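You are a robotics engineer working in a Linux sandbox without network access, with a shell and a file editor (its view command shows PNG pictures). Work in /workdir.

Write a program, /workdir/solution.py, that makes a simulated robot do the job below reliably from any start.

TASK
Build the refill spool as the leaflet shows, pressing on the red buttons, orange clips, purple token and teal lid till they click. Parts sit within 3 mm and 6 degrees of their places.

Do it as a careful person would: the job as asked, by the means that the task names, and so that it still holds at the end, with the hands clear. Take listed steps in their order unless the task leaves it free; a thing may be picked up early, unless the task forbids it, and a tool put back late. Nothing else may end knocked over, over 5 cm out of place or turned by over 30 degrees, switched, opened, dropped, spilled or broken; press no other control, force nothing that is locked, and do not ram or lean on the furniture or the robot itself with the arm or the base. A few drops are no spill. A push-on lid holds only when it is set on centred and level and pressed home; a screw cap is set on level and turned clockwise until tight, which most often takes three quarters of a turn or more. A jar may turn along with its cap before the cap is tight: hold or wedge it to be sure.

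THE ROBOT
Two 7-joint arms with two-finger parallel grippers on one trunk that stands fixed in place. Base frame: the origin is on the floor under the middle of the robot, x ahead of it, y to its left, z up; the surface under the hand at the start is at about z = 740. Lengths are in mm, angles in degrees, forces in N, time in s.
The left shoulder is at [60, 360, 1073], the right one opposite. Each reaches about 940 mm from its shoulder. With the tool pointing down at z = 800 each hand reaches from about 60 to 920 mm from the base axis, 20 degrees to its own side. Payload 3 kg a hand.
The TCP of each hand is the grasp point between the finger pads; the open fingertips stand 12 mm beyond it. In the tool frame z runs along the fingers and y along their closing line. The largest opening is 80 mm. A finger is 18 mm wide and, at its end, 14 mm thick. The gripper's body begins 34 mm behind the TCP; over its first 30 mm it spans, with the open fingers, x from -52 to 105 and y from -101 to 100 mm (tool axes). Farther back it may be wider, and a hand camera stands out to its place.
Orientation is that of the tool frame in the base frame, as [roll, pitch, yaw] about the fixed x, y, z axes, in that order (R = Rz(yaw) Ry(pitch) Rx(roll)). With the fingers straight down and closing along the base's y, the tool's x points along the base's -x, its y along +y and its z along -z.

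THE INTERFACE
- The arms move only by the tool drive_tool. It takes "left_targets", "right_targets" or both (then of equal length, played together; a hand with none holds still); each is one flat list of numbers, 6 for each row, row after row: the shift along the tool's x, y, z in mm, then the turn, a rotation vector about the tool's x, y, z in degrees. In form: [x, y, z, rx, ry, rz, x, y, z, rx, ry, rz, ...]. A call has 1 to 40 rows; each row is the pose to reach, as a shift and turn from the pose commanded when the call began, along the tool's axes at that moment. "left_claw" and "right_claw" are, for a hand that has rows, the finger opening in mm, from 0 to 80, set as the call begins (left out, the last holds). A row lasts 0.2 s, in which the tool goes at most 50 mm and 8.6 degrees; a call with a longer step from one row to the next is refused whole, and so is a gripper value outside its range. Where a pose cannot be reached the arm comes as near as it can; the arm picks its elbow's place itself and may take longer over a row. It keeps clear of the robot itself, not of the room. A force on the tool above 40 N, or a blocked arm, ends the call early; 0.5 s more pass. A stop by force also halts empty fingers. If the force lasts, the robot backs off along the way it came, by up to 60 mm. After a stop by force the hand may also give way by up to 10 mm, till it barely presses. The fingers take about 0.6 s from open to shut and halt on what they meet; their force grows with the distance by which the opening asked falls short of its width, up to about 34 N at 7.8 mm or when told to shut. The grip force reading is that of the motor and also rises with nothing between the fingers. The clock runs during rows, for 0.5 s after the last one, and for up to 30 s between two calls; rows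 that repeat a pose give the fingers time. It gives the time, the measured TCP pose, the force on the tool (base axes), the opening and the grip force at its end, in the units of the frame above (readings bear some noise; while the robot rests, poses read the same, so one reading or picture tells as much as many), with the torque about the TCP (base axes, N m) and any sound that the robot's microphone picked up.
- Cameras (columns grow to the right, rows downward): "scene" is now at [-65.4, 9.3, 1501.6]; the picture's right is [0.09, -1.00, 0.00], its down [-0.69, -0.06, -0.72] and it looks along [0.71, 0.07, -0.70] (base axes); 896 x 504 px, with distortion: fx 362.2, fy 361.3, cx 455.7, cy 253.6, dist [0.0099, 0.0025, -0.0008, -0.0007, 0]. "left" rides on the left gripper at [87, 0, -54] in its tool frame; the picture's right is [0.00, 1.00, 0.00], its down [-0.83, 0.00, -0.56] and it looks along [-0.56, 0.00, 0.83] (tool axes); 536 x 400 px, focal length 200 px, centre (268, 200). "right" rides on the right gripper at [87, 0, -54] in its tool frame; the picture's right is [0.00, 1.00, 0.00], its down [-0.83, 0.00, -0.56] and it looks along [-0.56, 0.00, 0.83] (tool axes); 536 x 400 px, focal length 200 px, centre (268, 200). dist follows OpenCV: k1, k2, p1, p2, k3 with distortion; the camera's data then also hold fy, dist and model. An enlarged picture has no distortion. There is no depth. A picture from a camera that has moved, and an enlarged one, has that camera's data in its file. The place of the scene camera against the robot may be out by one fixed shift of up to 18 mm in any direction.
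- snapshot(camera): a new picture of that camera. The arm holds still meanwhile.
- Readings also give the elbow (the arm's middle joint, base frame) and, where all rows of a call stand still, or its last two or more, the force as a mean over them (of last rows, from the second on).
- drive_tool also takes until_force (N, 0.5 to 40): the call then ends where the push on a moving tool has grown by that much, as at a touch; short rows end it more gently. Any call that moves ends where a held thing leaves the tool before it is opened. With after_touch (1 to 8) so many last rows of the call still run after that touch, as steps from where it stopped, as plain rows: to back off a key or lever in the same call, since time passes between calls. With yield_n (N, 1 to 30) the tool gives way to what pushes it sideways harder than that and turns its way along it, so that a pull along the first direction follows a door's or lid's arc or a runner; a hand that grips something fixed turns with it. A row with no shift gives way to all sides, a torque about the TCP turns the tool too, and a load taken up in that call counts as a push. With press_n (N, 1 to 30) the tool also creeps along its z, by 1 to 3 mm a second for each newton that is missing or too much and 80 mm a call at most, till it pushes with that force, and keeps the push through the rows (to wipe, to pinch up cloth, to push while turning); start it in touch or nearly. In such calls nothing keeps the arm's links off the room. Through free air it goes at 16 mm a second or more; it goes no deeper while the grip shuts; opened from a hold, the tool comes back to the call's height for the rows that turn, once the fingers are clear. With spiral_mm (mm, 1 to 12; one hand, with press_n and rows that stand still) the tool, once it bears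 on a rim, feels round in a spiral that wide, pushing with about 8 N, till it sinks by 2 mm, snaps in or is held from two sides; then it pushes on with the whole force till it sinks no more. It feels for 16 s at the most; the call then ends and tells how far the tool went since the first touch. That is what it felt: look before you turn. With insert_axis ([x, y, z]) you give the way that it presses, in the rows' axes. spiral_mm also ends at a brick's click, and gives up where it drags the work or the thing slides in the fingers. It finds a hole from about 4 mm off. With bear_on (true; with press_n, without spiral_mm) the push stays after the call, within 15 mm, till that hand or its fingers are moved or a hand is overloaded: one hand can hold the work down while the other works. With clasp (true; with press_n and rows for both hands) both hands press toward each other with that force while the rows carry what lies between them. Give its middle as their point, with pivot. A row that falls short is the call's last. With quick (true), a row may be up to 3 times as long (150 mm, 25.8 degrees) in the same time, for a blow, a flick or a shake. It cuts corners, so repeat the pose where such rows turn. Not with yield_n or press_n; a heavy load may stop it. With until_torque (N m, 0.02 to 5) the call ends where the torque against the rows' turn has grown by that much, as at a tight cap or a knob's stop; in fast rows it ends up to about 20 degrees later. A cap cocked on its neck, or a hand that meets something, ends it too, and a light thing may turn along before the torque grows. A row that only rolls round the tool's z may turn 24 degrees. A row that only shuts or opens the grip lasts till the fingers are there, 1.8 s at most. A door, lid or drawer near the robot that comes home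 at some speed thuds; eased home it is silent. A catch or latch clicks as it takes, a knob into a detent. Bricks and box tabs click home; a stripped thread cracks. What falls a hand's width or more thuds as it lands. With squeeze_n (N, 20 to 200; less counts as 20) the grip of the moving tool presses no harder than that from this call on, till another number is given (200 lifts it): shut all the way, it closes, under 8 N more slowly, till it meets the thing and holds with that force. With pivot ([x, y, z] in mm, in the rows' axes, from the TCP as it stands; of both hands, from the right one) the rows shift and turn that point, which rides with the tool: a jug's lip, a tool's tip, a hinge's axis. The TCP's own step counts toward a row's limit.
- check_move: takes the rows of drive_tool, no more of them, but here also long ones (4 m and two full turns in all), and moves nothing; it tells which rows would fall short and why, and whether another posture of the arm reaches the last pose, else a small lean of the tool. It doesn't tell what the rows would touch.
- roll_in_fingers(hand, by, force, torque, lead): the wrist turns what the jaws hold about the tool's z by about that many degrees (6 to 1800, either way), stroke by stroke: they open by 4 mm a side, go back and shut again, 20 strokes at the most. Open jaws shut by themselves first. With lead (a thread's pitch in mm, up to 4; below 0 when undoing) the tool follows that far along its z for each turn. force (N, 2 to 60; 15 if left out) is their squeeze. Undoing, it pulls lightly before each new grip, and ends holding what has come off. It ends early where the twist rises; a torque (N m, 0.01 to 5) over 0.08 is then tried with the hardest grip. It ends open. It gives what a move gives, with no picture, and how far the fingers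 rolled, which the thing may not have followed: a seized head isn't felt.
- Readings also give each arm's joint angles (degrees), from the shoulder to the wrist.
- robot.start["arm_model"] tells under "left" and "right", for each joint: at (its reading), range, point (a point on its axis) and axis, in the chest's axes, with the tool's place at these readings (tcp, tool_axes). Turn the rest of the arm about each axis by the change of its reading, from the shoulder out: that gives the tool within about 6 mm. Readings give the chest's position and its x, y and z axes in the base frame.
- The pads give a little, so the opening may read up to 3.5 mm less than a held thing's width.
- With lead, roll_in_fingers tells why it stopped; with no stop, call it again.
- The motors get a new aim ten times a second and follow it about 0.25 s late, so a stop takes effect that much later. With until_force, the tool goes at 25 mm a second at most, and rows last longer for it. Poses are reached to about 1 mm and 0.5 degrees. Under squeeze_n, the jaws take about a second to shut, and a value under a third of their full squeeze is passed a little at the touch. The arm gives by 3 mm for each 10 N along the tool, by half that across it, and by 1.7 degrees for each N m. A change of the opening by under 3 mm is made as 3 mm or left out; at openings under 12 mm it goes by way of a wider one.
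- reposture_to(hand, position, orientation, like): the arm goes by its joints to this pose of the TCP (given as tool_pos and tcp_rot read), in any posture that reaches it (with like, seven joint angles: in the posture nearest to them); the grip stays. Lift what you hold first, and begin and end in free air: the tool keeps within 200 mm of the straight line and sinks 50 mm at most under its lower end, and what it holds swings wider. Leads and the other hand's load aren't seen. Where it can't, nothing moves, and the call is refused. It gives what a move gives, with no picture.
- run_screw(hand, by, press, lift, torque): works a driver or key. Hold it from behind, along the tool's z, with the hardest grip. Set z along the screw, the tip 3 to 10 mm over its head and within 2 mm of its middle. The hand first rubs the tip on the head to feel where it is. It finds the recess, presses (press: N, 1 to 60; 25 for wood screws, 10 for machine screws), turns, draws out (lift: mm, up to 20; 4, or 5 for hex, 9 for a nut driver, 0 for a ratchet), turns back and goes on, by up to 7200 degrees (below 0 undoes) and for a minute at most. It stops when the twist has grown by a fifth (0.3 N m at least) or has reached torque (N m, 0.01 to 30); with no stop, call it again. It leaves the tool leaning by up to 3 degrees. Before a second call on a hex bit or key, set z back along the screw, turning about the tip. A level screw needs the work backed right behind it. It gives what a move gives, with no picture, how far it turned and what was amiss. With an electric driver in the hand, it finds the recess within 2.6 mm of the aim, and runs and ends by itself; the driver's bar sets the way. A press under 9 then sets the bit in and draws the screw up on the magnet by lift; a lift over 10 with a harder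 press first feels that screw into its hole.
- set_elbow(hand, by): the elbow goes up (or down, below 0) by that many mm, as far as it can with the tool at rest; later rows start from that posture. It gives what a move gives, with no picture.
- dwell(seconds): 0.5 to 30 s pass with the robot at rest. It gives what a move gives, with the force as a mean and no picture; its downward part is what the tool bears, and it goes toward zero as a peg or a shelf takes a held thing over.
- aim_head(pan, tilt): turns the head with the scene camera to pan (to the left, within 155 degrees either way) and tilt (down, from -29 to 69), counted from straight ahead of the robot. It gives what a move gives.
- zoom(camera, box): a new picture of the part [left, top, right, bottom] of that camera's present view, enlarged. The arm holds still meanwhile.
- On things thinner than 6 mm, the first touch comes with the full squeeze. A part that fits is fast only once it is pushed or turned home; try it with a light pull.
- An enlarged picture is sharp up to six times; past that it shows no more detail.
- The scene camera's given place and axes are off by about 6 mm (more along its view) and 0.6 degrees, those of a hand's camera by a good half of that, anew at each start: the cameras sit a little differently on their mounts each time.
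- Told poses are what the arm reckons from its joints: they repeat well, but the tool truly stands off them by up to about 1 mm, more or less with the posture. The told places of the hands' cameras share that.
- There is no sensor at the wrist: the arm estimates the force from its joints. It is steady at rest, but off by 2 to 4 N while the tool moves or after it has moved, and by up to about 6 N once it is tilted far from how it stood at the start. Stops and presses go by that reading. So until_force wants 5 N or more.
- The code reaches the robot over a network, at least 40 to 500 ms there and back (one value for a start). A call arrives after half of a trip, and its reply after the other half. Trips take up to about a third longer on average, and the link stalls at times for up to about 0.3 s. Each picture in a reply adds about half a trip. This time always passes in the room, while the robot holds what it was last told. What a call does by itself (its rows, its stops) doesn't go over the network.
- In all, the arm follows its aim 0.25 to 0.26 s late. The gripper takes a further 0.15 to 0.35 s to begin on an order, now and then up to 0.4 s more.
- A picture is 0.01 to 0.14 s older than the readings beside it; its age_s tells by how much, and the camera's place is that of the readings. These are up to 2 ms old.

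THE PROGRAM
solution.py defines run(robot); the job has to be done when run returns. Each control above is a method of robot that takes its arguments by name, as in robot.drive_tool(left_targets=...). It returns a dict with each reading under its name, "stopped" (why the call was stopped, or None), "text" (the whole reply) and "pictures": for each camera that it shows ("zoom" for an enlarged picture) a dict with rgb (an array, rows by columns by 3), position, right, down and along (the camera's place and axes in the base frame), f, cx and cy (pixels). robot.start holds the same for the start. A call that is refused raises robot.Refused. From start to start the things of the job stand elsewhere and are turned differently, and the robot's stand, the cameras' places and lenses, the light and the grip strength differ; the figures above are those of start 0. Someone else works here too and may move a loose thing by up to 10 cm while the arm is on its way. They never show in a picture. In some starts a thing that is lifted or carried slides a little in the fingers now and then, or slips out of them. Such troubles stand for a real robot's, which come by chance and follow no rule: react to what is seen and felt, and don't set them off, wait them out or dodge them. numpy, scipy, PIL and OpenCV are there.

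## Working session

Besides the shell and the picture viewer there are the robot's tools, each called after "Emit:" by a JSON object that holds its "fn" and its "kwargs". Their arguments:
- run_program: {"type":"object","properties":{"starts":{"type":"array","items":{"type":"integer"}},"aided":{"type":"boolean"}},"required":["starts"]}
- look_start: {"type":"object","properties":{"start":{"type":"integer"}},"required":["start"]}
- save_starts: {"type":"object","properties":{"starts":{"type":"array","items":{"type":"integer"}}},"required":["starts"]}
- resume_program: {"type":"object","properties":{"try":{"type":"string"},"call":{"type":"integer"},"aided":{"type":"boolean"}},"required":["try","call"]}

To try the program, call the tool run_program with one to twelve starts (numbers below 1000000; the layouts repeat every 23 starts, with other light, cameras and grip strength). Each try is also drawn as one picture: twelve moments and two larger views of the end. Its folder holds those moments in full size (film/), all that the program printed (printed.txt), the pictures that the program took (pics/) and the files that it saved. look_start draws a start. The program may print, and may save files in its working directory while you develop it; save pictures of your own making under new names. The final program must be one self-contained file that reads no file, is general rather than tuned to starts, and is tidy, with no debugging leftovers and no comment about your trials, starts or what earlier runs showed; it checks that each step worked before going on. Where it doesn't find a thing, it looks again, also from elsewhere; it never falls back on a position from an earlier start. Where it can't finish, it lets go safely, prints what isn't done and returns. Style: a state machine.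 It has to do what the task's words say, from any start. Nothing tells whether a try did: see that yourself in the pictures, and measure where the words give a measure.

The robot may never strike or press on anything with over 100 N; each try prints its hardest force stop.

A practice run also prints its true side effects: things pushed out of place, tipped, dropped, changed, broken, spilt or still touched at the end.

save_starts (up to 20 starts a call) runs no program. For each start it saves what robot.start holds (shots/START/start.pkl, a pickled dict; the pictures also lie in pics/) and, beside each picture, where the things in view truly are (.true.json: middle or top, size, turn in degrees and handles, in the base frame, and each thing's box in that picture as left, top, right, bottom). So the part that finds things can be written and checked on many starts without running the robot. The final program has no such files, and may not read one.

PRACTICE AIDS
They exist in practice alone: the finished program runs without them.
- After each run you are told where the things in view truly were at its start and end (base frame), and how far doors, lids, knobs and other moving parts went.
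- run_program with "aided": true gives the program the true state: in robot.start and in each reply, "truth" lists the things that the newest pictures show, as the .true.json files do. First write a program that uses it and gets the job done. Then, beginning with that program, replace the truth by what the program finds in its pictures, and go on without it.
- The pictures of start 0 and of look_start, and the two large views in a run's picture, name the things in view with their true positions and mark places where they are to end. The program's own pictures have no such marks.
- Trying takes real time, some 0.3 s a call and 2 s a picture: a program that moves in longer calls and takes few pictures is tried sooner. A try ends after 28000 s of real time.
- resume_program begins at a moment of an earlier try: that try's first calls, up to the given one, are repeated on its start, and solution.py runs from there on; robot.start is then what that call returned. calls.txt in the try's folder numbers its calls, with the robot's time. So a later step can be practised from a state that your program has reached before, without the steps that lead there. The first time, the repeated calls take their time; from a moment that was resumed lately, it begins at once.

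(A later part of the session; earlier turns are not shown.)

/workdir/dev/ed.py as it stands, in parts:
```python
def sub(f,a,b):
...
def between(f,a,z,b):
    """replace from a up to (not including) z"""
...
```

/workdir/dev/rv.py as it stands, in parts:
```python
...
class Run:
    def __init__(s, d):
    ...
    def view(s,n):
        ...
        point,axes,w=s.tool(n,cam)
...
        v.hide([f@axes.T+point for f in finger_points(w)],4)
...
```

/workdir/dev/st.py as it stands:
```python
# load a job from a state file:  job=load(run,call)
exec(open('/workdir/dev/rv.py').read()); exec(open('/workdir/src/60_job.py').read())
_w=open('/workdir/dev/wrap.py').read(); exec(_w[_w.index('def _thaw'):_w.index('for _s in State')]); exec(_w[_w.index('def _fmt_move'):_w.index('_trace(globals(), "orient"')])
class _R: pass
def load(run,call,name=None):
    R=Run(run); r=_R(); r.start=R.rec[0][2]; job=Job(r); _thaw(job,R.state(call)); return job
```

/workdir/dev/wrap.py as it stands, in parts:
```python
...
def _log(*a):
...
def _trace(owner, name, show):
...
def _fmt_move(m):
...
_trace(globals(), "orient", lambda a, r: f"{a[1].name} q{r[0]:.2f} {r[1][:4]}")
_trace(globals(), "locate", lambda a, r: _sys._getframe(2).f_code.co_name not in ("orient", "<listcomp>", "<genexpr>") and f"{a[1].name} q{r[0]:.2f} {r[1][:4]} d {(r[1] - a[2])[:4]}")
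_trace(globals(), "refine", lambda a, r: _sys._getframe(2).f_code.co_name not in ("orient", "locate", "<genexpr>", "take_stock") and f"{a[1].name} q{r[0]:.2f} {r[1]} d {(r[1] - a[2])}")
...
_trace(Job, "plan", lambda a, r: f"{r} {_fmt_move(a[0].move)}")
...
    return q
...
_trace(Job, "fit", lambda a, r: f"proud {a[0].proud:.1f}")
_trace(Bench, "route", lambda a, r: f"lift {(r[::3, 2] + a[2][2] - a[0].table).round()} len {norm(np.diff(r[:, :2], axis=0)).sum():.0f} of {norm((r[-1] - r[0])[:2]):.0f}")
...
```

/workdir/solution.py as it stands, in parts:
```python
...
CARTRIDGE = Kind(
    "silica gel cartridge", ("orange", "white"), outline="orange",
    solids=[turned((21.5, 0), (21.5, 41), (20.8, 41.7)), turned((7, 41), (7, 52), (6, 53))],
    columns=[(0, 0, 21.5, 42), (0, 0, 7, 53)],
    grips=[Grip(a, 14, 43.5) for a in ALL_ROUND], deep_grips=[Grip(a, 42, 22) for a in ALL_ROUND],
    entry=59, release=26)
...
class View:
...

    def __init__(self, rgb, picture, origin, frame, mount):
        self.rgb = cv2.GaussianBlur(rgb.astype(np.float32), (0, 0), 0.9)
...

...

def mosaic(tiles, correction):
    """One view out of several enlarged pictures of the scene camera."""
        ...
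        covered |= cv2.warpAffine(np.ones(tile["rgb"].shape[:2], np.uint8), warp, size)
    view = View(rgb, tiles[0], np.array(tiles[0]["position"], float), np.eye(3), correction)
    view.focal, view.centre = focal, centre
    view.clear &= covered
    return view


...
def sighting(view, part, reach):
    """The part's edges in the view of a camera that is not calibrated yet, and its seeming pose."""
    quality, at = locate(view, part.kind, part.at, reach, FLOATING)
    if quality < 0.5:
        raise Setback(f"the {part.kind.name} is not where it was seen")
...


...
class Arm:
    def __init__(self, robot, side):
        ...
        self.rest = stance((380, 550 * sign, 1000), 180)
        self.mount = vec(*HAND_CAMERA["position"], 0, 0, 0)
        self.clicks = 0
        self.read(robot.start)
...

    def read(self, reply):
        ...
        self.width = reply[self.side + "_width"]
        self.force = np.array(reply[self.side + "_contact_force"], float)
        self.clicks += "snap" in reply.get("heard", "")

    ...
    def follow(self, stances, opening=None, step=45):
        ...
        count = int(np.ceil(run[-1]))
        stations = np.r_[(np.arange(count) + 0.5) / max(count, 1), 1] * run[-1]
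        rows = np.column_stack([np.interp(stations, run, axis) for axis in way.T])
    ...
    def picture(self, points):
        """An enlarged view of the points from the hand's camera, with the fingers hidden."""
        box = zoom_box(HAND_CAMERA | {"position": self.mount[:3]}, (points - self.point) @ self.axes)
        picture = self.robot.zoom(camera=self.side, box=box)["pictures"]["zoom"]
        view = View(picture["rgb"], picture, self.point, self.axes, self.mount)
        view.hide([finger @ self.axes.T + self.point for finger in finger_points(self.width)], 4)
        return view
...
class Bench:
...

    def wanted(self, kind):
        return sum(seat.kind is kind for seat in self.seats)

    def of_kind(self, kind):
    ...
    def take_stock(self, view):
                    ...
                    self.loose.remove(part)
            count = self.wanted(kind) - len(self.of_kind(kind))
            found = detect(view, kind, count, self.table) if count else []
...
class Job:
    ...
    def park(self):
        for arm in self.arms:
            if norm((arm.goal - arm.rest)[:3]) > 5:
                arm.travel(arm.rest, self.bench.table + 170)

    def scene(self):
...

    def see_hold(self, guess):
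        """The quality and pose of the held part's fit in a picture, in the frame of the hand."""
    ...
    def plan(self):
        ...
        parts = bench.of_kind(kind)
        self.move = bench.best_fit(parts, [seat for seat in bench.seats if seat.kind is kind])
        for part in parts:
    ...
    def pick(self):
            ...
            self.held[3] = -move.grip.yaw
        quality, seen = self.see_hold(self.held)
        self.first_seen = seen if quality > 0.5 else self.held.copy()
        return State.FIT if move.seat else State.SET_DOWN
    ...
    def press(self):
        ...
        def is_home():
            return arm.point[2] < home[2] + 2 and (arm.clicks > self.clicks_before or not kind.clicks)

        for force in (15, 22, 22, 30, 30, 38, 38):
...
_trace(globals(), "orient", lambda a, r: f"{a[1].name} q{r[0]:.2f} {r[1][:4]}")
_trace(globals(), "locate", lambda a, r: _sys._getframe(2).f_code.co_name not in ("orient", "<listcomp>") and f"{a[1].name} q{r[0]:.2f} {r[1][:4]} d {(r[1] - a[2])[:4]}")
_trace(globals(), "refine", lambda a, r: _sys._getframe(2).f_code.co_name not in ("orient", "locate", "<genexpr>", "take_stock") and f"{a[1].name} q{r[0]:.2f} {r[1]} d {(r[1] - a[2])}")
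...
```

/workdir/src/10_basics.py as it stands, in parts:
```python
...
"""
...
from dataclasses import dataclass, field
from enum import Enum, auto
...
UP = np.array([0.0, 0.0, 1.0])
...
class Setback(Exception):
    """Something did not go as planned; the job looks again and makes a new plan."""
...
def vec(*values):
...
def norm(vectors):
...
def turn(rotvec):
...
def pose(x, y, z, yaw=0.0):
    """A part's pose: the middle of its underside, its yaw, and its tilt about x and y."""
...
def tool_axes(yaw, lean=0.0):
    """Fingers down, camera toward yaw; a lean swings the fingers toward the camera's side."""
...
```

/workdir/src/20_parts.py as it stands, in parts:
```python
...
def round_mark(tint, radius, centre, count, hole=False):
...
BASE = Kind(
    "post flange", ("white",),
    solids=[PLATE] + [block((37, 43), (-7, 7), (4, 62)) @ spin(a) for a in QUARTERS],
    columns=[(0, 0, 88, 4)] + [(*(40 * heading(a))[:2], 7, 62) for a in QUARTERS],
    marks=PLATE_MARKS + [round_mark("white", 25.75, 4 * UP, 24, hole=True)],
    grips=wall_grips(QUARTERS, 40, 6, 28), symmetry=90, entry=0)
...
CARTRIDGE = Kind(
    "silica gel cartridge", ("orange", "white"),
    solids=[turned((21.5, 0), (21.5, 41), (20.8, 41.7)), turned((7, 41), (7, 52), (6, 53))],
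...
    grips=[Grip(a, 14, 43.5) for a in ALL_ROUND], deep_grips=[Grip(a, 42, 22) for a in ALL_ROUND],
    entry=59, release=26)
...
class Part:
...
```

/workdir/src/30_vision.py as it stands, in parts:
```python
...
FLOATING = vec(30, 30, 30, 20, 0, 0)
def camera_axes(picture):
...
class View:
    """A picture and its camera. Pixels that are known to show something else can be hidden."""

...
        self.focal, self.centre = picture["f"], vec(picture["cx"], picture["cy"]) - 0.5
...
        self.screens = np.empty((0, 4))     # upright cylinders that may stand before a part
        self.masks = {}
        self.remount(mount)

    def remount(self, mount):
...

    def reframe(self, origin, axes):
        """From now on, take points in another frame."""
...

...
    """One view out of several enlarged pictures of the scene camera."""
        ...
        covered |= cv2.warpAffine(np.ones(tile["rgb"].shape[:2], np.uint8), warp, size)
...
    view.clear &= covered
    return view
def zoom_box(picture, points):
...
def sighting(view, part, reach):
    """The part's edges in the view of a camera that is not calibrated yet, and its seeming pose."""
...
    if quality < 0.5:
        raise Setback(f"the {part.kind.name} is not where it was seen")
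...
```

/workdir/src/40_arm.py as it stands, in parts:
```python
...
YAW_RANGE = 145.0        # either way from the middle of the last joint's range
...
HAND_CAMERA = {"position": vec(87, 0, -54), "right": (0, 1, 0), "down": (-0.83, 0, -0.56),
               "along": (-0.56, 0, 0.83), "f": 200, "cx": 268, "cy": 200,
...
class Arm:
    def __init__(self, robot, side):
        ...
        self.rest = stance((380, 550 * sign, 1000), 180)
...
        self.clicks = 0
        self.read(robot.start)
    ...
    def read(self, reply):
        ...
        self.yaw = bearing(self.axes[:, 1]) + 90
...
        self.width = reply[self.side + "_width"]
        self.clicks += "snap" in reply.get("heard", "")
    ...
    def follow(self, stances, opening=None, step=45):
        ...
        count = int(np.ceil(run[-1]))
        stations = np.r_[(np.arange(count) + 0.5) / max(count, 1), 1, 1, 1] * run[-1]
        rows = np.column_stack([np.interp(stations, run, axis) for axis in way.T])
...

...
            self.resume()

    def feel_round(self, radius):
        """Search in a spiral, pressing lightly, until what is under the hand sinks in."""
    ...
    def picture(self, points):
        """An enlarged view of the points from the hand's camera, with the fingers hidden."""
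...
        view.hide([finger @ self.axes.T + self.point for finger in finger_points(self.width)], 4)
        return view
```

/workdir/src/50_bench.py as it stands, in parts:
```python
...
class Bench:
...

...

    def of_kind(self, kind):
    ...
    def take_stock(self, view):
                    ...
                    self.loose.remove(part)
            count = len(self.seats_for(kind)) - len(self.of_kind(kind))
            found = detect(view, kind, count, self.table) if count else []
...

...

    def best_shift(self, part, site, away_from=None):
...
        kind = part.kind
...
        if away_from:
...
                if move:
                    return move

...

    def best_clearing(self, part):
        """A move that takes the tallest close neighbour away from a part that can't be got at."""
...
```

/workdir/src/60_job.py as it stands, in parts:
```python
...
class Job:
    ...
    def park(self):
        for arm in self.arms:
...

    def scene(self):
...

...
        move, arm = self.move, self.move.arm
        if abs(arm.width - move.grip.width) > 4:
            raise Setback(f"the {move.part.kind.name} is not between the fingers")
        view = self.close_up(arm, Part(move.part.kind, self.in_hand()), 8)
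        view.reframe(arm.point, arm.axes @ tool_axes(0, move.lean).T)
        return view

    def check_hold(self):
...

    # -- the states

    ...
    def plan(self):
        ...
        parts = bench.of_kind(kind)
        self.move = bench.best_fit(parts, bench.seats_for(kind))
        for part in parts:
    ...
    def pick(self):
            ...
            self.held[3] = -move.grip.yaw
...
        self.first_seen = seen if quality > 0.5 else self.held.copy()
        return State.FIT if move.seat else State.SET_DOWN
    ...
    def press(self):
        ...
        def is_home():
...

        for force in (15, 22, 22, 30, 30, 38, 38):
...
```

View /workdir/pics/a.png

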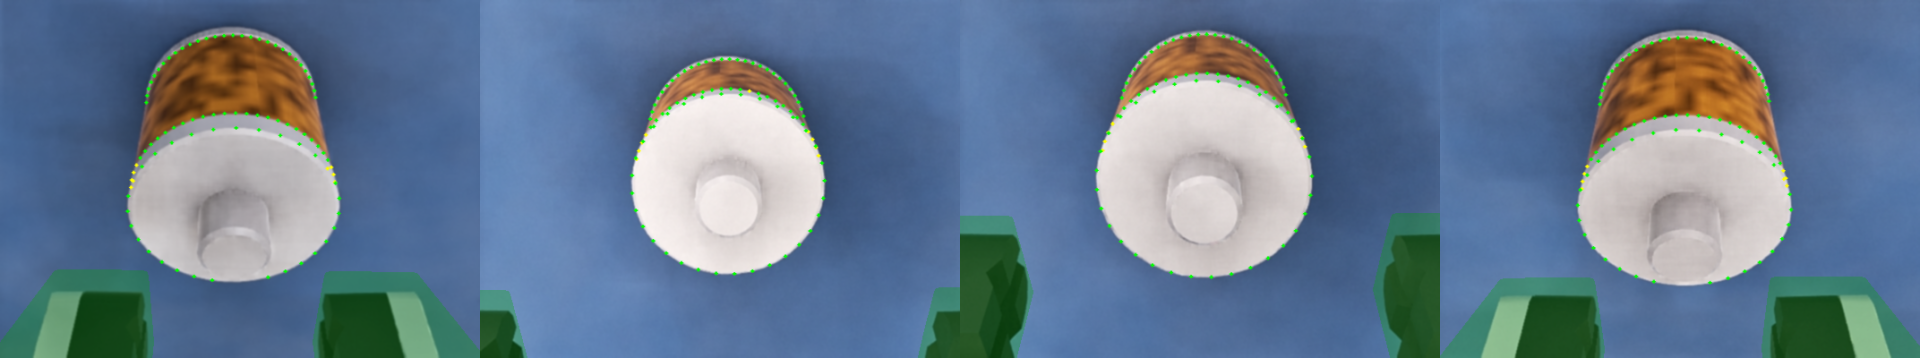

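```bash
cd /workdir && python3 - <<'E'
exec(open('/workdir/dev/ed.py').read())
sub('p','''    "silica gel cartridge", ("orange", "white"), outline="orange",
''','''    "silica gel cartridge", ("orange", "white"),
''')
sub('p','''    columns=[(0, 0, 21.5, 42), (0, 0, 7, 53)],
''','''    columns=[(0, 0, 21.1, 41), (0, 0, 7, 53)],
    marks=[round_mark("orange", 21.3, 5 * UP, 64), round_mark("white", 21.4, 41 * UP, 32),
           round_mark("orange", 21.3, 36.2 * UP, 64, hole=True)],
''')
# views take their pose from the picture
between('v','    def __init__(self, rgb, picture, origin','    def reframe','''    def __init__(self, picture, mount):
        self.rgb = cv2.GaussianBlur(picture["rgb"].astype(np.float32), (0, 0), 0.9)
        self.focal, self.centre = picture["f"], vec(picture["cx"], picture["cy"]) - 0.5
        self.told = np.array(picture["position"], float), camera_axes(picture)
        self.clear = np.ones(self.rgb.shape[:2], np.uint8)
        self.screens = np.empty((0, 4))     # upright cylinders that may stand before a part
        self.masks = {}
        self.remount(mount)

    def remount(self, mount):
        """Shift and turn the camera off its told pose, along its own axes."""
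        position, axes = self.told
        self.position, self.axes = position + axes @ mount[:3], axes @ turn(mount[3:6])

''')
sub('v','def mosaic(tiles, correction):','def mosaic(tiles, mount):')
sub('v','''    view = View(rgb, tiles[0], np.array(tiles[0]["position"], float), np.eye(3), correction)
    view.focal, view.centre = focal, centre
''','''    view = View(tiles[0] | {"rgb": rgb, "f": focal, "cx": centre[0] + 0.5, "cy": centre[1] + 0.5}, mount)
''')
sub('v','''    quality, at = locate(view, part.kind, part.at, reach, FLOATING)
''','''    quality, at = max((locate(view, part.kind, part.at + pose(0, 0, rise), reach, FLOATING)
                       for rise in (0, -12, 12)), key=lambda fit: fit[0])
''')
sub('a','''        self.mount = vec(*HAND_CAMERA["position"], 0, 0, 0)
''','''        self.mount = np.zeros(6)
''')
sub('a','''        box = zoom_box(HAND_CAMERA | {"position": self.mount[:3]}, (points - self.point) @ self.axes)
        picture = self.robot.zoom(camera=self.side, box=box)["pictures"]["zoom"]
        view = View(picture["rgb"], picture, self.point, self.axes, self.mount)
''','''        box = zoom_box(HAND_CAMERA, (points - self.point) @ self.axes)
        view = View(self.robot.zoom(camera=self.side, box=box)["pictures"]["zoom"], self.mount)
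''')
sub('a','''max(count, 1), 1] * run[-1]''','''max(count, 1), 1, 1, 1] * run[-1]''')
sub('a','''        self.width = reply[''','''        self.elbow = np.array(reply[self.side + "_elbow"], float)
        self.width = reply[''')
sub('a','''        self.force = np.array(reply[self.side + "_contact_force"], float)
''','')
sub('a','''    def feel_round(self''','''    def park(self, height):
        """Go out of the scene camera's view, and put the elbow back if it has wandered."""
        if norm((self.goal - self.rest)[:3]) > 5:
            self.travel(self.rest, height)
        if abs(self.elbow[1] - self.shoulder[1]) > 35:
            self.read(self.robot.reposture_to(hand=self.side, position=self.rest[:3].tolist(),
                                              orientation=[180, 0, 180], like=REST_POSTURE))
            self.resume()

    def feel_round(self''')
sub('a','''HAND_CAMERA = {''','''REST_POSTURE = [-12, -27, -20, 156, -12, 50, -22]
HAND_CAMERA = {''')
sub('j','''            if norm((arm.goal - arm.rest)[:3]) > 5:
                arm.travel(arm.rest, self.bench.table + 170)
''','''            arm.park(self.bench.table + 170)
''')
between('j','    def see_hold','    # -- the states','''    def view_of_hold(self):
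        """A view of the held part, in the frame of the hand."""
        move, arm = self.move, self.move.arm
        if abs(arm.width - move.grip.width) > 4:
            raise Setback(f"the {move.part.kind.name} is not between the fingers")
        view = self.close_up(arm, Part(move.part.kind, self.in_hand()), 8)
        view.reframe(arm.point, arm.axes @ tool_axes(0, move.lean).T)
        return view

    def check_hold(self):
        """See that the part sits between the fingers as it did, or allow for a level slide."""
        kind, view = self.move.part.kind, self.view_of_hold()
        stayed = Match(view, kind, self.first_seen, 6).quality(self.first_seen)
        quality, now = refine(view, kind, self.first_seen, 4, (3, 0.5, 3, 3, 0, 3))
        slid = (now - self.first_seen) * (quality > stayed + 0.25)
        if max(quality, stayed) < 0.4 or abs(slid[5]) > 2:
            raise Setback(f"the {kind.name} has slid in the fingers")
        self.held[:4] += slid[:4]

''')
sub('j','''        quality, seen = self.see_hold(self.held)
''','''        quality, seen = refine(self.view_of_hold(), kind, self.held, 2, (2, 0.3, 1, 0.5, 0, 2))
''')
sub('j','''            return arm.point[2] < home[2] + 2 and (arm.clicks > self.clicks_before or not kind.clicks)
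''','''            return arm.point[2] < home[2] + 3 and (arm.clicks > self.clicks_before or not kind.clicks)
''')
between('B','    def best_shift','    def best_clearing','''    def can_fit_from(self, part, at, site):
        """Whether a part could be taken from that pose to one of its seats, with the spool at site."""
        trial = copy(self)
        moved = Part(part.kind, at)
        trial.base = Part(BASE, site)
        trial.loose = [other for other in self.loose if other is not part] + [moved]
        return bool(trial.best_fit([moved], trial.seats_for(part.kind)))

    def best_shift(self, part, site, away_from=None):
        """A move to a spot nearby that is off the spool's site, and from where the part can be fitted."""
        kind = part.kind
        spots = self.free_spots(kind.radius + 25, self.obstacles(without=part))
        keep_off = [(self.base.at, 113), (site, 128), (part.at, 20 - kind.radius)]
        if away_from:
            keep_off.append((away_from.at, away_from.kind.radius + 75))
        for at, distance in keep_off:
            spots = spots[norm(spots[:, :2] - at[:2]) > distance + kind.radius]
        spots = [spot for spot in spots if self.at_ease(spot)]
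        turns = (0, 45, -45, 90, -90) if kind.oblong else (0,)
        goals = [(norm(spot - part.at[:3]) + abs(yaw) / 3, pose(*spot, part.at[3] + yaw))
                 for spot in spots for yaw in turns]
        goals = [goal for _, goal in sorted(goals, key=lambda option: option[0])]
        for goal in goals[:30] + goals[30:900:10]:
            if self.can_fit_from(part, goal, site):
                move = self.best_move(part, goal, MOVE_LEANS)
                if move:
                    return move

    def at_ease(self, spot):
        return any(arm.stretch(stance(spot + 30 * UP, 0)) < FULL_STRETCH - 25 for arm in self.arms)

''')
sub('B','''    def wanted(self, kind):
        return sum(seat.kind is kind for seat in self.seats)
''','''    def seats_for(self, kind):
        return [seat for seat in self.seats if seat.kind is kind]
''')
sub('B','count = self.wanted(kind) - len','count = len(self.seats_for(kind)) - len')
sub('j','[seat for seat in bench.seats if seat.kind is kind])','bench.seats_for(kind))')
sub('b','from dataclasses import','from copy import copy\nfrom dataclasses import')
sub('w','''_trace(Job, "fit",''','''_quality = Match.quality
def _q(m, at):
    q = _quality(m, at)
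    if _sys._getframe(1).f_code.co_name == "check_hold": _log(f"  stayed: q{q:.2f}")
    return q
Match.quality = _q
_trace(Job, "fit",''')
sub('w','"<listcomp>") and','"<listcomp>", "<genexpr>") and')
sub('dev/rv.py','''v=View(p['rgb'],p,point,axes,st['arms'][cam=='right'][0])''','''v=View(p,st['arms'][cam=='right'][0])''')
E
python3 dev/t_plan.py 0 1 2 3 4 5 6 7 8 9 10 11 2>&1 | grep -v START | cut -c1-330
python3 - <<'E'
exec(open('/workdir/dev/st.py').read())
job=load('019_start10',176); t=time.time(); job.plan(); print(_fmt_move(job.move),time.time()-t)
E
```

```text
    butt:r->[590. -15.   0.]/0(2s) butt:r->[605. 150.   0.]/0 flan:l->[710.  60. -66.]/0 stav:l/3 stav:l/3 stav:l/4 stav:l/5 coil:l/4 flan:r/3 butt:l/4 butt:l/4 butt:r/5 butt:l/6 slee:l/2 cart:l/0 lid:r30->[ 815.  -300.   -14.4]/25 lid:r/3 toke:r/3 clip:r/4 clip:r/5 State.DONE
    butt:r->[605. -15.   0.]/0 flan:l->[695.  90. -61.]/0 stav:l/3 stav:l/4 stav:l/4 stav:l/5 coil:l/3 flan:r/4 butt:r/3 butt:l/3 butt:r/6 butt:l/7 slee:l/2 cart:l20->[815. 465.   0.]/20 cart:l/1 lid:r30->[ 815. -300.  -32.]/26 lid:r/4 toke:r/3 clip:l/4 clip:r/4 State.DONE
    butt:l->[590.  75.   0.]/0 flan:l->[725.  45. -63.]/0 stav:l/2 stav:l/4 stav:l/4 stav:l/6 coil:l/3 flan:r/5 butt:r/3 butt:r/4 butt:l/5 butt:l/8 slee:l/2 cart:l/1 lid:r/4 toke:r/3 clip:r/5 clip:r/5 State.DONE
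    flan:l->[725.  45. -56.]/0 stav:l/2 stav:l/4 stav:l/4 stav:l/5 coil:l/3 flan:r-6/8 butt:l/3 butt:r/3 butt:l/5 butt:l/7 slee:l/3 cart:l20->[815. 465.   0.]/19 cart:l/1 lid:r30->[ 815. -255.   32.]/27 lid:r/4 toke:r/3 clip:r/8 clip:r/5 State.DONE
    butt:l->[590. 120.   0.]/0(2s) butt:r->[650. -90.   0.]/0 flan:l->[710.  45. -69.]/0 stav:l/2 stav:l/3 stav:l/4 stav:l/6 coil:l/3 flan:r/3 butt:r/3 butt:l/4 butt:l/4 butt:l/6 slee:l/2 cart:l20->[800. 525.   0.]/17 cart:l/0 lid:r/2 toke:r/3 clip:r/3 clip:r/5 State.DONE
    butt:l->[605.   0.   0.]/0(2s) flan:l->[710.  90. -99.]/0 stav:l/2 stav:l/3 stav:l/4 stav:l/5 coil:l/3 flan:r/4 butt:l/3 butt:l/4 butt:r/6 butt:l/9 slee:l/2 cart:l10->[800. 525.   0.]/12 cart:l/0 lid:r40->[ 815.  -255.   -27.8]/33 lid:r/5 toke:r/3 clip:r/3 clip:r->[ 605.  -225.   121.8]/0 clip:l-6/9 State.DONE
    butt:r->[590.  75.   0.]/0(2s) flan:l->[725.  45. -60.]/0 stav:l/2 stav:l/4 stav:l/5 stav:l/7 coil:l/3 flan:r/4 butt:l/3 butt:r/5 butt:l/5 butt:l/6 slee:l/4 cart:l40->[815. 405.   0.]/34 cart:l/0 lid:r10->[ 815.  -315.     0.1]/11 lid:r/4 toke:r/3 clip:l/4 clip:r/5 State.DONE
    butt:r->[605. -30.   0.]/0(2s) flan:l->[725.  45. -65.]/1 stav:l/2 stav:l/4 stav:l/4 stav:l/5 coil:l/3 flan:r-6/9 butt:r/3 butt:l/5 butt:l/6 butt:l/7 slee:l/2 cart:l-6/7 lid:r10->[ 815.  -300.   -27.9]/12 lid:r/4 toke:r/3 clip:r/5 clip:r/6 State.DONE
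    butt:l->[590. -15.   0.]/0(2s) butt:l->[605. 150.   0.]/0 flan:l->[710.  60. -65.]/0 stav:l/2 stav:l/3 stav:l/4 stav:l/4 coil:l/3 flan:r/4 butt:r/3 butt:r/4 butt:l/4 butt:l/6 slee:l/2 cart:l-6/7 lid:r/4 toke:r/3 clip:r/4 clip:r/5 State.DONE
    flan:l->[710.  45. -72.]/0 stav:l/3 stav:l/3 stav:l/5 stav:l/7 coil:l/3 flan:r-6/7 butt:l/3 butt:r/4 butt:l/4 butt:l/6 slee:l/2 cart:l30->[815. 390.   0.]/30 cart:l/0 lid:r/2 toke:r/3 clip:r/3 clip:l/3 State.DONE
    butt:r->[590. -15.   0.]/0 butt:r->[620. -60.   0.]/0 flan:l->[710.  60. -62.]/0 stav:l/2 stav:l/4 stav:l/4 stav:l->[725.  405.  264.3]/2 stav:l/8 coil:l/3 flan:r/3 butt:l/3 butt:l/4 butt:r/5 butt:l/6 slee:l/2 cart:l/1 lid:r20->[ 815. -345.   31.]/20 lid:r/4 toke:r/3 clip:r/4 clip:r/5 State.DONE
    flan:l->[710.  30. -82.]/1 stav:l/2 stav:l/3 stav:l/5 stav:l/10 coil:l/3 flan:r/3 butt:l/3 butt:l/3 butt:r/5 butt:l/6 slee:l/2 cart:l40->[815. 465.   0.]/33 cart:l/1 lid:r20->[ 815.  -330.    -9.7]/19 lid:r/2 toke:r/3 clip:r/3 clip:r/5 State.DONE
hub stave [710.24 420.68 740.6  262.09] left grip(-90,-1,0) lean 0 -> [725.   435.   740.6  307.09] seat=False cost 2.2 0.19080471992492676
```

```bash
cd /workdir && python3 - <<'E'
exec(open('/workdir/dev/ed.py').read())
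sub('B','''            if self.can_fit_from(part, goal, site):
''','''            if all(self.can_fit_from(part, goal + pose(off, 0, 0, off), site) for off in (6, -6)):
''')
E
python3 dev/t_plan.py 5 10 2>&1 | grep -v START | cut -c1-330; python3 dev/build.py dev
```

```text
    butt:l->[605.   0.   0.]/0(2s) flan:l->[710.  90. -99.]/0 stav:l/2 stav:l/3 stav:l/4 stav:l/5 coil:l/3 flan:r/4 butt:l/3 butt:l/4 butt:r/6 butt:l/9 slee:l/2 cart:l10->[800. 525.   0.]/12 cart:l/0 lid:r40->[ 815.  -255.   -27.8]/33 lid:r/5 toke:r/3 clip:r/3 clip:r->[ 605.  -225.   121.8]/0 clip:l-6/9 State.DONE
    butt:r->[590. -15.   0.]/0 butt:r->[620. -60.   0.]/0 flan:l->[710.  60. -62.]/0 stav:l/2 stav:l/4 stav:l/4 stav:l->[695.  435.  309.3]/2 stav:l/4 coil:l/3 flan:r/3 butt:l/3 butt:l/4 butt:r/5 butt:l/6 slee:l/2 cart:l/1 lid:r20->[ 815. -345.   31.]/20 lid:r/4 toke:r/3 clip:r/4 clip:r/5 State.DONE
built 1533 lines
```

Emit:
{"fn": "run_program", "kwargs": {"starts": [4,7,10,11,23,24,26,28]}}

```text
start 4: the program ran to its end; ended at 1049 s after 587 calls; force stops 0; side effects: none; picture: runs/020_start4/film.png
truly, at the start (base frame, mm): post flange middle [794.0, 89.0, 771.0], turned -99.0 degrees; hub stave middle [646.0, 187.0, 763.0], turned -69.0 degrees; hub stave middle [625.0, 258.0, 763.0], turned -75.0 degrees; hub stave middle [653.0, 336.0, 763.0], turned -103.0 degrees; hub stave middle [673.0, 477.0, 763.0], turned -115.0 degrees; refill coil middle [859.0, 292.0, 762.0], turned -87.0 degrees; collar flange middle [782.0, -138.0, 748.0], turned -102.0 degrees; drier sleeve middle [758.0, 440.0, 771.0], turned -126.0 degrees; silica gel cartridge middle [867.0, 522.0, 766.0], turned -94.0 degrees; lock button middle [631.0, 66.0, 746.0],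 turned -85.0 degrees; lock button middle [643.0, 2.0, 746.0], turned -83.0 degrees; lock button middle [649.0, -141.0, 746.0], turned -66.0 degrees; lock button middle [605.0, -58.0, 746.0], turned -78.0 degrees; vented lid middle [796.0, -343.0, 746.0], turned -60.0 degrees; strand clip middle [705.0, -275.0, 746.0], turned -113.0 degrees; strand clip middle [661.0, -298.0, 746.0], turned -60.0 degrees
truly, at the end (base frame, mm): post flange middle [709.0, 46.0, 771.0], turned -70.0 degrees; hub stave middle [696.0, 80.0, 767.0], turned 109.0 degrees; hub stave middle [743.0, 58.0, 767.0], turned 21.0 degrees; hub stave middle [722.0, 11.0, 767.0], turned -69.0 degrees; hub stave middle [675.0, 32.0, 767.0], turned -160.0 degrees; refill coil middle [709.0, 45.0, 766.0], turned -70.0 degrees; collar flange middle [709.0, 46.0, 798.0], turned -70.0 degrees; drier sleeve middle [709.0, 46.0, 785.0], turned -121.0 degrees; silica gel cartridge middle [709.0, 45.0, 784.0], turned -109.0 degrees; lock button middle [746.0, 60.0, 801.0], turned -36.0 degrees; lock button middle [695.0, 83.0, 801.0], turned -62.0 degrees; lock button middle [671.0, 32.0, 801.0], turned -76.0 degrees; lock button middle [723.0, 8.0, 801.0], turned -42.0 degrees; vented lid middle [709.0, 46.0, 819.0], turned -70.0 degrees; strand clip middle [733.0, -22.0, 801.0], turned -71.0 degrees; strand clip middle [684.0, 115.0, 801.0], turned -68.0 degrees
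Setback: the lock button has slid in the fingers
fitted 16 of 16

start 7: the program ran to its end; ended at 923 s after 565 calls; force stops 0; side effects: none; picture: runs/020_start7/film.png
truly, at the start (base frame, mm): post flange middle [822.0, 108.0, 771.0], turned -95.0 degrees; hub stave middle [649.0, 184.0, 763.0], turned -97.0 degrees; hub stave middle [669.0, 255.0, 763.0], turned -109.0 degrees; hub stave middle [613.0, 360.0, 763.0], turned -77.0 degrees; hub stave middle [627.0, 434.0, 763.0], turned -61.0 degrees; refill coil middle [811.0, 330.0, 762.0], turned -108.0 degrees; collar flange middle [829.0, -121.0, 748.0], turned -96.0 degrees; drier sleeve middle [773.0, 510.0, 771.0], turned -80.0 degrees; silica gel cartridge middle [852.0, 510.0, 766.0], turned -106.0 degrees; lock button middle [613.0, 92.0, 746.0], turned -70.0 degrees; lock button middle [584.0, 13.0, 746.0], turned -59.0 degrees; lock button middle [635.0, 26.0, 746.0], turned -55.0 degrees; lock button middle [697.0, -111.0, 746.0], turned -94.0 degrees; vented lid middle [873.0, -299.0, 746.0], turned -88.0 degrees; strand clip middle [698.0, -254.0, 746.0], turned -52.0 degrees; strand clip middle [661.0, -162.0, 746.0], turned -54.0 degrees
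truly, at the end (base frame, mm): post flange middle [727.0, 43.0, 771.0], turned -65.0 degrees; hub stave middle [712.0, 77.0, 767.0], turned 114.0 degrees; hub stave middle [694.0, 28.0, 767.0], turned -155.0 degrees; hub stave middle [743.0, 10.0, 767.0], turned -65.0 degrees; hub stave middle [760.0, 59.0, 767.0], turned 25.0 degrees; refill coil middle [726.0, 44.0, 766.0], turned -154.0 degrees; collar flange middle [727.0, 43.0, 798.0], turned -65.0 degrees; drier sleeve middle [728.0, 43.0, 785.0], turned -86.0 degrees; silica gel cartridge middle [728.0, 42.0, 784.0], turned -127.0 degrees; lock button middle [744.0, 7.0, 801.0], turned -91.0 degrees; lock button middle [763.0, 60.0, 801.0], turned -78.0 degrees; lock button middle [710.0, 80.0, 801.0], turned -1.0 degrees; lock button middle [691.0, 26.0, 801.0], turned -113.0 degrees; vented lid middle [728.0, 43.0, 819.0], turned -64.0 degrees; strand clip middle [696.0, 109.0, 801.0], turned -66.0 degrees; strand clip middle [758.0, -23.0, 801.0], turned -65.0 degrees
fitted 16 of 16

start 10: the program ran to its end; ended at 973 s after 602 calls; force stops 0; side effects: none; picture: runs/020_start10/film.png
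truly, at the start (base frame, mm): post flange middle [783.0, 130.0, 771.0], turned -92.0 degrees; hub stave middle [614.0, 172.0, 763.0], turned -89.0 degrees; hub stave middle [627.0, 303.0, 763.0], turned -102.0 degrees; hub stave middle [721.0, 439.0, 763.0], turned -95.0 degrees; hub stave middle [656.0, 372.0, 763.0], turned -60.0 degrees; refill coil middle [847.0, 348.0, 762.0], turned -89.0 degrees; collar flange middle [762.0, -127.0, 748.0], turned -106.0 degrees; drier sleeve middle [735.0, 525.0, 771.0], turned -96.0 degrees; silica gel cartridge middle [825.0, 471.0, 766.0], turned -105.0 degrees; lock button middle [598.0, 132.0, 746.0], turned -74.0 degrees; lock button middle [622.0, 3.0, 746.0], turned -111.0 degrees; lock button middle [624.0, 46.0, 746.0], turned -105.0 degrees; lock button middle [603.0, -139.0, 746.0], turned -54.0 degrees; vented lid middle [903.0, -303.0, 746.0], turned -88.0 degrees; strand clip middle [595.0, -199.0, 746.0], turned -74.0 degrees; strand clip middle [763.0, -301.0, 746.0], turned -59.0 degrees
truly, at the end (base frame, mm): post flange middle [708.0, 61.0, 771.0], turned -62.0 degrees; hub stave middle [691.0, 94.0, 767.0], turned 116.0 degrees; hub stave middle [676.0, 44.0, 767.0], turned -153.0 degrees; hub stave middle [741.0, 78.0, 767.0], turned 29.0 degrees; hub stave middle [726.0, 29.0, 767.0], turned -63.0 degrees; refill coil middle [708.0, 60.0, 766.0], turned -63.0 degrees; collar flange middle [708.0, 62.0, 798.0], turned -62.0 degrees; drier sleeve middle [708.0, 61.0, 785.0], turned -100.0 degrees; silica gel cartridge middle [708.0, 61.0, 784.0], turned -107.0 degrees; lock button middle [744.0, 80.0, 801.0], turned -167.0 degrees; lock button middle [673.0, 43.0, 801.0], turned -128.0 degrees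; lock button middle [727.0, 26.0, 801.0], turned -74.0 degrees; lock button middle [690.0, 97.0, 801.0], turned -56.0 degrees; vented lid middle [708.0, 61.0, 819.0], turned -63.0 degrees; strand clip middle [742.0, -3.0, 801.0], turned -63.0 degrees; strand clip middle [674.0, 127.0, 801.0], turned -63.0 degrees
Setback: the lock button has been moved
fitted 16 of 16

start 11: the program ran to its end; ended at 956 s after 543 calls; force stops 0; side effects: none; picture: runs/020_start11/film.png
truly, at the start (base frame, mm): post flange middle [764.0, 91.0, 771.0], turned -112.0 degrees; hub stave middle [614.0, 254.0, 763.0], turned -112.0 degrees; hub stave middle [596.0, 314.0, 763.0], turned -84.0 degrees; hub stave middle [722.0, 444.0, 763.0], turned -88.0 degrees; hub stave middle [649.0, 361.0, 763.0], turned -93.0 degrees; refill coil middle [787.0, 329.0, 762.0], turned -96.0 degrees; collar flange middle [803.0, -144.0, 748.0], turned -85.0 degrees; drier sleeve middle [731.0, 508.0, 771.0], turned -117.0 degrees; silica gel cartridge middle [936.0, 502.0, 766.0], turned -116.0 degrees; lock button middle [593.0, 132.0, 746.0], turned -97.0 degrees; lock button middle [591.0, 72.0, 746.0], turned -68.0 degrees; lock button middle [595.0, -10.0, 746.0], turned -115.0 degrees; lock button middle [621.0, -144.0, 746.0], turned -120.0 degrees; vented lid middle [897.0, -326.0, 746.0], turned -70.0 degrees; strand clip middle [586.0, -227.0, 746.0], turned -115.0 degrees; strand clip middle [673.0, -199.0, 746.0], turned -113.0 degrees
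truly, at the end (base frame, mm): post flange middle [709.0, 33.0, 771.0], turned -82.0 degrees; hub stave middle [673.0, 27.0, 767.0], turned -172.0 degrees; hub stave middle [715.0, -4.0, 767.0], turned -84.0 degrees; hub stave middle [746.0, 37.0, 767.0], turned 8.0 degrees; hub stave middle [705.0, 69.0, 767.0], turned 98.0 degrees; refill coil middle [710.0, 32.0, 766.0], turned -82.0 degrees; collar flange middle [709.0, 33.0, 798.0], turned -81.0 degrees; drier sleeve middle [709.0, 33.0, 785.0], turned -123.0 degrees; silica gel cartridge middle [709.0, 33.0, 784.0], turned -123.0 degrees; lock button middle [704.0, 72.0, 801.0], turned -134.0 degrees; lock button middle [749.0, 38.0, 801.0], turned -30.0 degrees; lock button middle [670.0, 27.0, 801.0], turned -138.0 degrees; lock button middle [715.0, -7.0, 801.0], turned -113.0 degrees; vented lid middle [709.0, 33.0, 820.0], turned -81.0 degrees; strand clip middle [698.0, 105.0, 801.0], turned -87.0 degrees; strand clip middle [721.0, -39.0, 801.0], turned -82.0 degrees
fitted 16 of 16

start 23: the program ran to its end; ended at 1015 s after 582 calls; force stops 0; side effects: none; picture: runs/020_start23/film.png
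truly, at the start (base frame, mm): post flange middle [796.0, 93.0, 771.0], turned -66.0 degrees; hub stave middle [725.0, 250.0, 763.0], turned -71.0 degrees; hub stave middle [658.0, 315.0, 763.0], turned -89.0 degrees; hub stave middle [637.0, 256.0, 763.0], turned -97.0 degrees; hub stave middle [689.0, 406.0, 763.0], turned -74.0 degrees; refill coil middle [877.0, 329.0, 762.0], turned -92.0 degrees; collar flange middle [768.0, -144.0, 748.0], turned -79.0 degrees; drier sleeve middle [697.0, 506.0, 771.0], turned -104.0 degrees; silica gel cartridge middle [753.0, 347.0, 766.0], turned -80.0 degrees; lock button middle [629.0, 82.0, 746.0], turned -85.0 degrees; lock button middle [582.0, 109.0, 746.0], turned -96.0 degrees; lock button middle [621.0, -56.0, 746.0], turned -130.0 degrees; lock button middle [639.0, 2.0, 746.0], turned -60.0 degrees; vented lid middle [910.0, -300.0, 746.0], turned -74.0 degrees; strand clip middle [603.0, -215.0, 746.0], turned -81.0 degrees; strand clip middle [608.0, -255.0, 746.0], turned -99.0 degrees
truly, at the end (base frame, mm): post flange middle [726.0, 45.0, 771.0], turned -66.0 degrees; hub stave middle [760.0, 59.0, 767.0], turned 24.0 degrees; hub stave middle [741.0, 11.0, 767.0], turned -66.0 degrees; hub stave middle [693.0, 30.0, 767.0], turned -156.0 degrees; hub stave middle [711.0, 79.0, 767.0], turned 114.0 degrees; refill coil middle [726.0, 44.0, 766.0], turned -66.0 degrees; collar flange middle [726.0, 45.0, 798.0], turned -65.0 degrees; drier sleeve middle [727.0, 45.0, 785.0], turned -111.0 degrees; silica gel cartridge middle [727.0, 44.0, 784.0], turned -85.0 degrees; lock button middle [763.0, 61.0, 801.0], turned -31.0 degrees; lock button middle [710.0, 81.0, 801.0], turned -102.0 degrees;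 lock button middle [690.0, 29.0, 801.0], turned -151.0 degrees; lock button middle [742.0, 8.0, 801.0], turned 10.0 degrees; vented lid middle [727.0, 45.0, 820.0], turned -65.0 degrees; strand clip middle [757.0, -21.0, 801.0], turned -67.0 degrees; strand clip middle [696.0, 112.0, 801.0], turned -65.0 degrees
Setback: the vented lid has been moved
fitted 16 of 16

start 24: the program ran to its end; ended at 1057 s after 603 calls; force stops 0; side effects: none; picture: runs/020_start24/film.png
truly, at the start (base frame, mm): post flange middle [791.0, 96.0, 771.0], turned -91.0 degrees; hub stave middle [629.0, 231.0, 763.0], turned -67.0 degrees; hub stave middle [636.0, 292.0, 763.0], turned -69.0 degrees; hub stave middle [631.0, 348.0, 763.0], turned -70.0 degrees; hub stave middle [675.0, 477.0, 763.0], turned -73.0 degrees; refill coil middle [790.0, 310.0, 762.0], turned -59.0 degrees; collar flange middle [783.0, -117.0, 748.0], turned -86.0 degrees; drier sleeve middle [801.0, 485.0, 771.0], turned -72.0 degrees; silica gel cartridge middle [895.0, 516.0, 766.0], turned -95.0 degrees; lock button middle [669.0, 48.0, 746.0], turned -83.0 degrees; lock button middle [656.0, -79.0, 746.0], turned -118.0 degrees; lock button middle [609.0, -79.0, 746.0], turned -89.0 degrees; lock button middle [653.0, -41.0, 746.0], turned -56.0 degrees; vented lid middle [922.0, -306.0, 746.0], turned -92.0 degrees; strand clip middle [695.0, -254.0, 746.0], turned -84.0 degrees; strand clip middle [615.0, -163.0, 746.0], turned -76.0 degrees
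truly, at the end (base frame, mm): post flange middle [694.0, 92.0, 771.0], turned -60.0 degrees; hub stave middle [725.0, 110.0, 767.0], turned 30.0 degrees; hub stave middle [675.0, 124.0, 767.0], turned 120.0 degrees; hub stave middle [712.0, 60.0, 767.0], turned -59.0 degrees; hub stave middle [662.0, 73.0, 767.0], turned -150.0 degrees; refill coil middle [693.0, 91.0, 766.0], turned -60.0 degrees; collar flange middle [694.0, 92.0, 798.0], turned -61.0 degrees; drier sleeve middle [694.0, 92.0, 785.0], turned -68.0 degrees; lock button middle [728.0, 112.0, 801.0], turned -78.0 degrees; lock button middle [674.0, 126.0, 801.0], turned -123.0 degrees; lock button middle [714.0, 57.0, 801.0], turned -64.0 degrees; lock button middle [659.0, 72.0, 801.0], turned -72.0 degrees; vented lid middle [694.0, 92.0, 820.0], turned -62.0 degrees; strand clip middle [729.0, 28.0, 801.0], turned -60.0 degrees; strand clip middle [658.0, 156.0, 801.0], turned -60.0 degrees; colour token middle [632.0, 58.0, 800.0], turned -129.0 degrees
Setback: the right hand was stopped: stopped in row 4 (right hand): the held thing left the tool; the commanded pose is now the measured one
Setback: the left hand was stopped: stopped in row 6 (left hand): the held thing left the tool; the commanded pose is now the measured one
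Setback: the strand clip has been moved
fitted 16 of 16

start 26: the program ran to its end; ended at 790 s after 482 calls; force stops 0; side effects: none; picture: runs/020_start26/film.png
truly, at the start (base frame, mm): post flange middle [793.0, 67.0, 771.0], turned -86.0 degrees; hub stave middle [666.0, 225.0, 763.0], turned -91.0 degrees; hub stave middle [713.0, 349.0, 763.0], turned -54.0 degrees; hub stave middle [602.0, 372.0, 763.0], turned -101.0 degrees; hub stave middle [678.0, 439.0, 763.0], turned -104.0 degrees; refill coil middle [849.0, 291.0, 762.0], turned -85.0 degrees; collar flange middle [819.0, -141.0, 748.0], turned -88.0 degrees; drier sleeve middle [802.0, 517.0, 771.0], turned -68.0 degrees; silica gel cartridge middle [892.0, 490.0, 766.0], turned -100.0 degrees; lock button middle [600.0, 136.0, 746.0], turned -82.0 degrees; lock button middle [590.0, -28.0, 746.0], turned -92.0 degrees; lock button middle [677.0, -163.0, 746.0], turned -116.0 degrees; lock button middle [623.0, -45.0, 746.0], turned -61.0 degrees; vented lid middle [923.0, -296.0, 746.0], turned -88.0 degrees; strand clip middle [701.0, -270.0, 746.0], turned -99.0 degrees; strand clip middle [658.0, -287.0, 746.0], turned -82.0 degrees
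truly, at the end (base frame, mm): post flange middle [728.0, 61.0, 771.0], turned -58.0 degrees; hub stave middle [747.0, 29.0, 767.0], turned -57.0 degrees; hub stave middle [759.0, 80.0, 767.0], turned 32.0 degrees; hub stave middle [708.0, 92.0, 767.0], turned 122.0 degrees; hub stave middle [696.0, 41.0, 767.0], turned -149.0 degrees; refill coil middle [727.0, 60.0, 766.0], turned -57.0 degrees; collar flange middle [728.0, 61.0, 798.0], turned -58.0 degrees; drier sleeve middle [728.0, 60.0, 785.0], turned -68.0 degrees; silica gel cartridge middle [728.0, 61.0, 784.0], turned -100.0 degrees; lock button middle [762.0, 82.0, 801.0], turned -170.0 degrees; lock button middle [706.0, 94.0, 801.0], turned -154.0 degrees; lock button middle [694.0, 39.0, 801.0], turned -116.0 degrees; lock button middle [749.0, 27.0, 801.0], turned -15.0 degrees; vented lid middle [728.0, 60.0, 820.0], turned -68.0 degrees; strand clip middle [701.0, -270.0, 746.0], turned -99.0 degrees; strand clip middle [658.0, -287.0, 746.0], turned -82.0 degrees
Setback: the left hand was stopped: stopped in row 5 (left hand): the held thing left the tool; the commanded pose is now the measured one
Setback: the left hand was stopped: stopped in row 6 (left hand): the held thing left the tool; the commanded pose is now the measured one
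Setback: the right hand was stopped: stopped in row 17 (right hand): the held thing left the tool; the commanded pose is now the measured one
Setback: the vented lid is not where it was seen
Not done: vented lid, purple token, strand clip, strand clip
fitted 12 of 16

start 28: the program ran to its end; ended at 1011 s after 583 calls; force stops 0; side effects: none; picture: runs/020_start28/film.png
truly, at the start (base frame, mm): post flange middle [787.0, 117.0, 771.0], turned -99.0 degrees; hub stave middle [617.0, 247.0, 763.0], turned -93.0 degrees; hub stave middle [637.0, 173.0, 763.0], turned -63.0 degrees; hub stave middle [613.0, 332.0, 763.0], turned -71.0 degrees; hub stave middle [647.0, 480.0, 763.0], turned -100.0 degrees; refill coil middle [805.0, 324.0, 762.0], turned -79.0 degrees; collar flange middle [786.0, -151.0, 748.0], turned -93.0 degrees; drier sleeve middle [755.0, 486.0, 771.0], turned -61.0 degrees; silica gel cartridge middle [858.0, 524.0, 766.0], turned -90.0 degrees; lock button middle [650.0, -20.0, 746.0], turned -89.0 degrees; lock button middle [721.0, -33.0, 746.0], turned -66.0 degrees; lock button middle [659.0, 38.0, 746.0], turned -111.0 degrees; lock button middle [588.0, -154.0, 746.0], turned -57.0 degrees; vented lid middle [932.0, -248.0, 746.0], turned -88.0 degrees; strand clip middle [665.0, -143.0, 746.0], turned -81.0 degrees; strand clip middle [629.0, -281.0, 746.0], turned -58.0 degrees
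truly, at the end (base frame, mm): post flange middle [711.0, 91.0, 771.0], turned -98.0 degrees; hub stave middle [675.0, 96.0, 767.0], turned 172.0 degrees; hub stave middle [717.0, 127.0, 767.0], turned 81.0 degrees; hub stave middle [748.0, 85.0, 767.0], turned -8.0 degrees; hub stave middle [706.0, 54.0, 767.0], turned -98.0 degrees; refill coil middle [711.0, 91.0, 766.0], turned -98.0 degrees; collar flange middle [710.0, 90.0, 798.0], turned -98.0 degrees; drier sleeve middle [711.0, 90.0, 785.0], turned -70.0 degrees; silica gel cartridge middle [712.0, 90.0, 785.0], turned -143.0 degrees; lock button middle [671.0, 96.0, 801.0], turned -141.0 degrees; lock button middle [751.0, 85.0, 801.0], turned -14.0 degrees; lock button middle [717.0, 130.0, 801.0], turned -154.0 degrees; lock button middle [705.0, 51.0, 801.0], turned -66.0 degrees; vented lid middle [711.0, 90.0, 819.0], turned -98.0 degrees; strand clip middle [700.0, 18.0, 801.0], turned -99.0 degrees; strand clip middle [721.0, 162.0, 801.0], turned -101.0 degrees
Setback: the lock button has been moved
fitted 16 of 16
```

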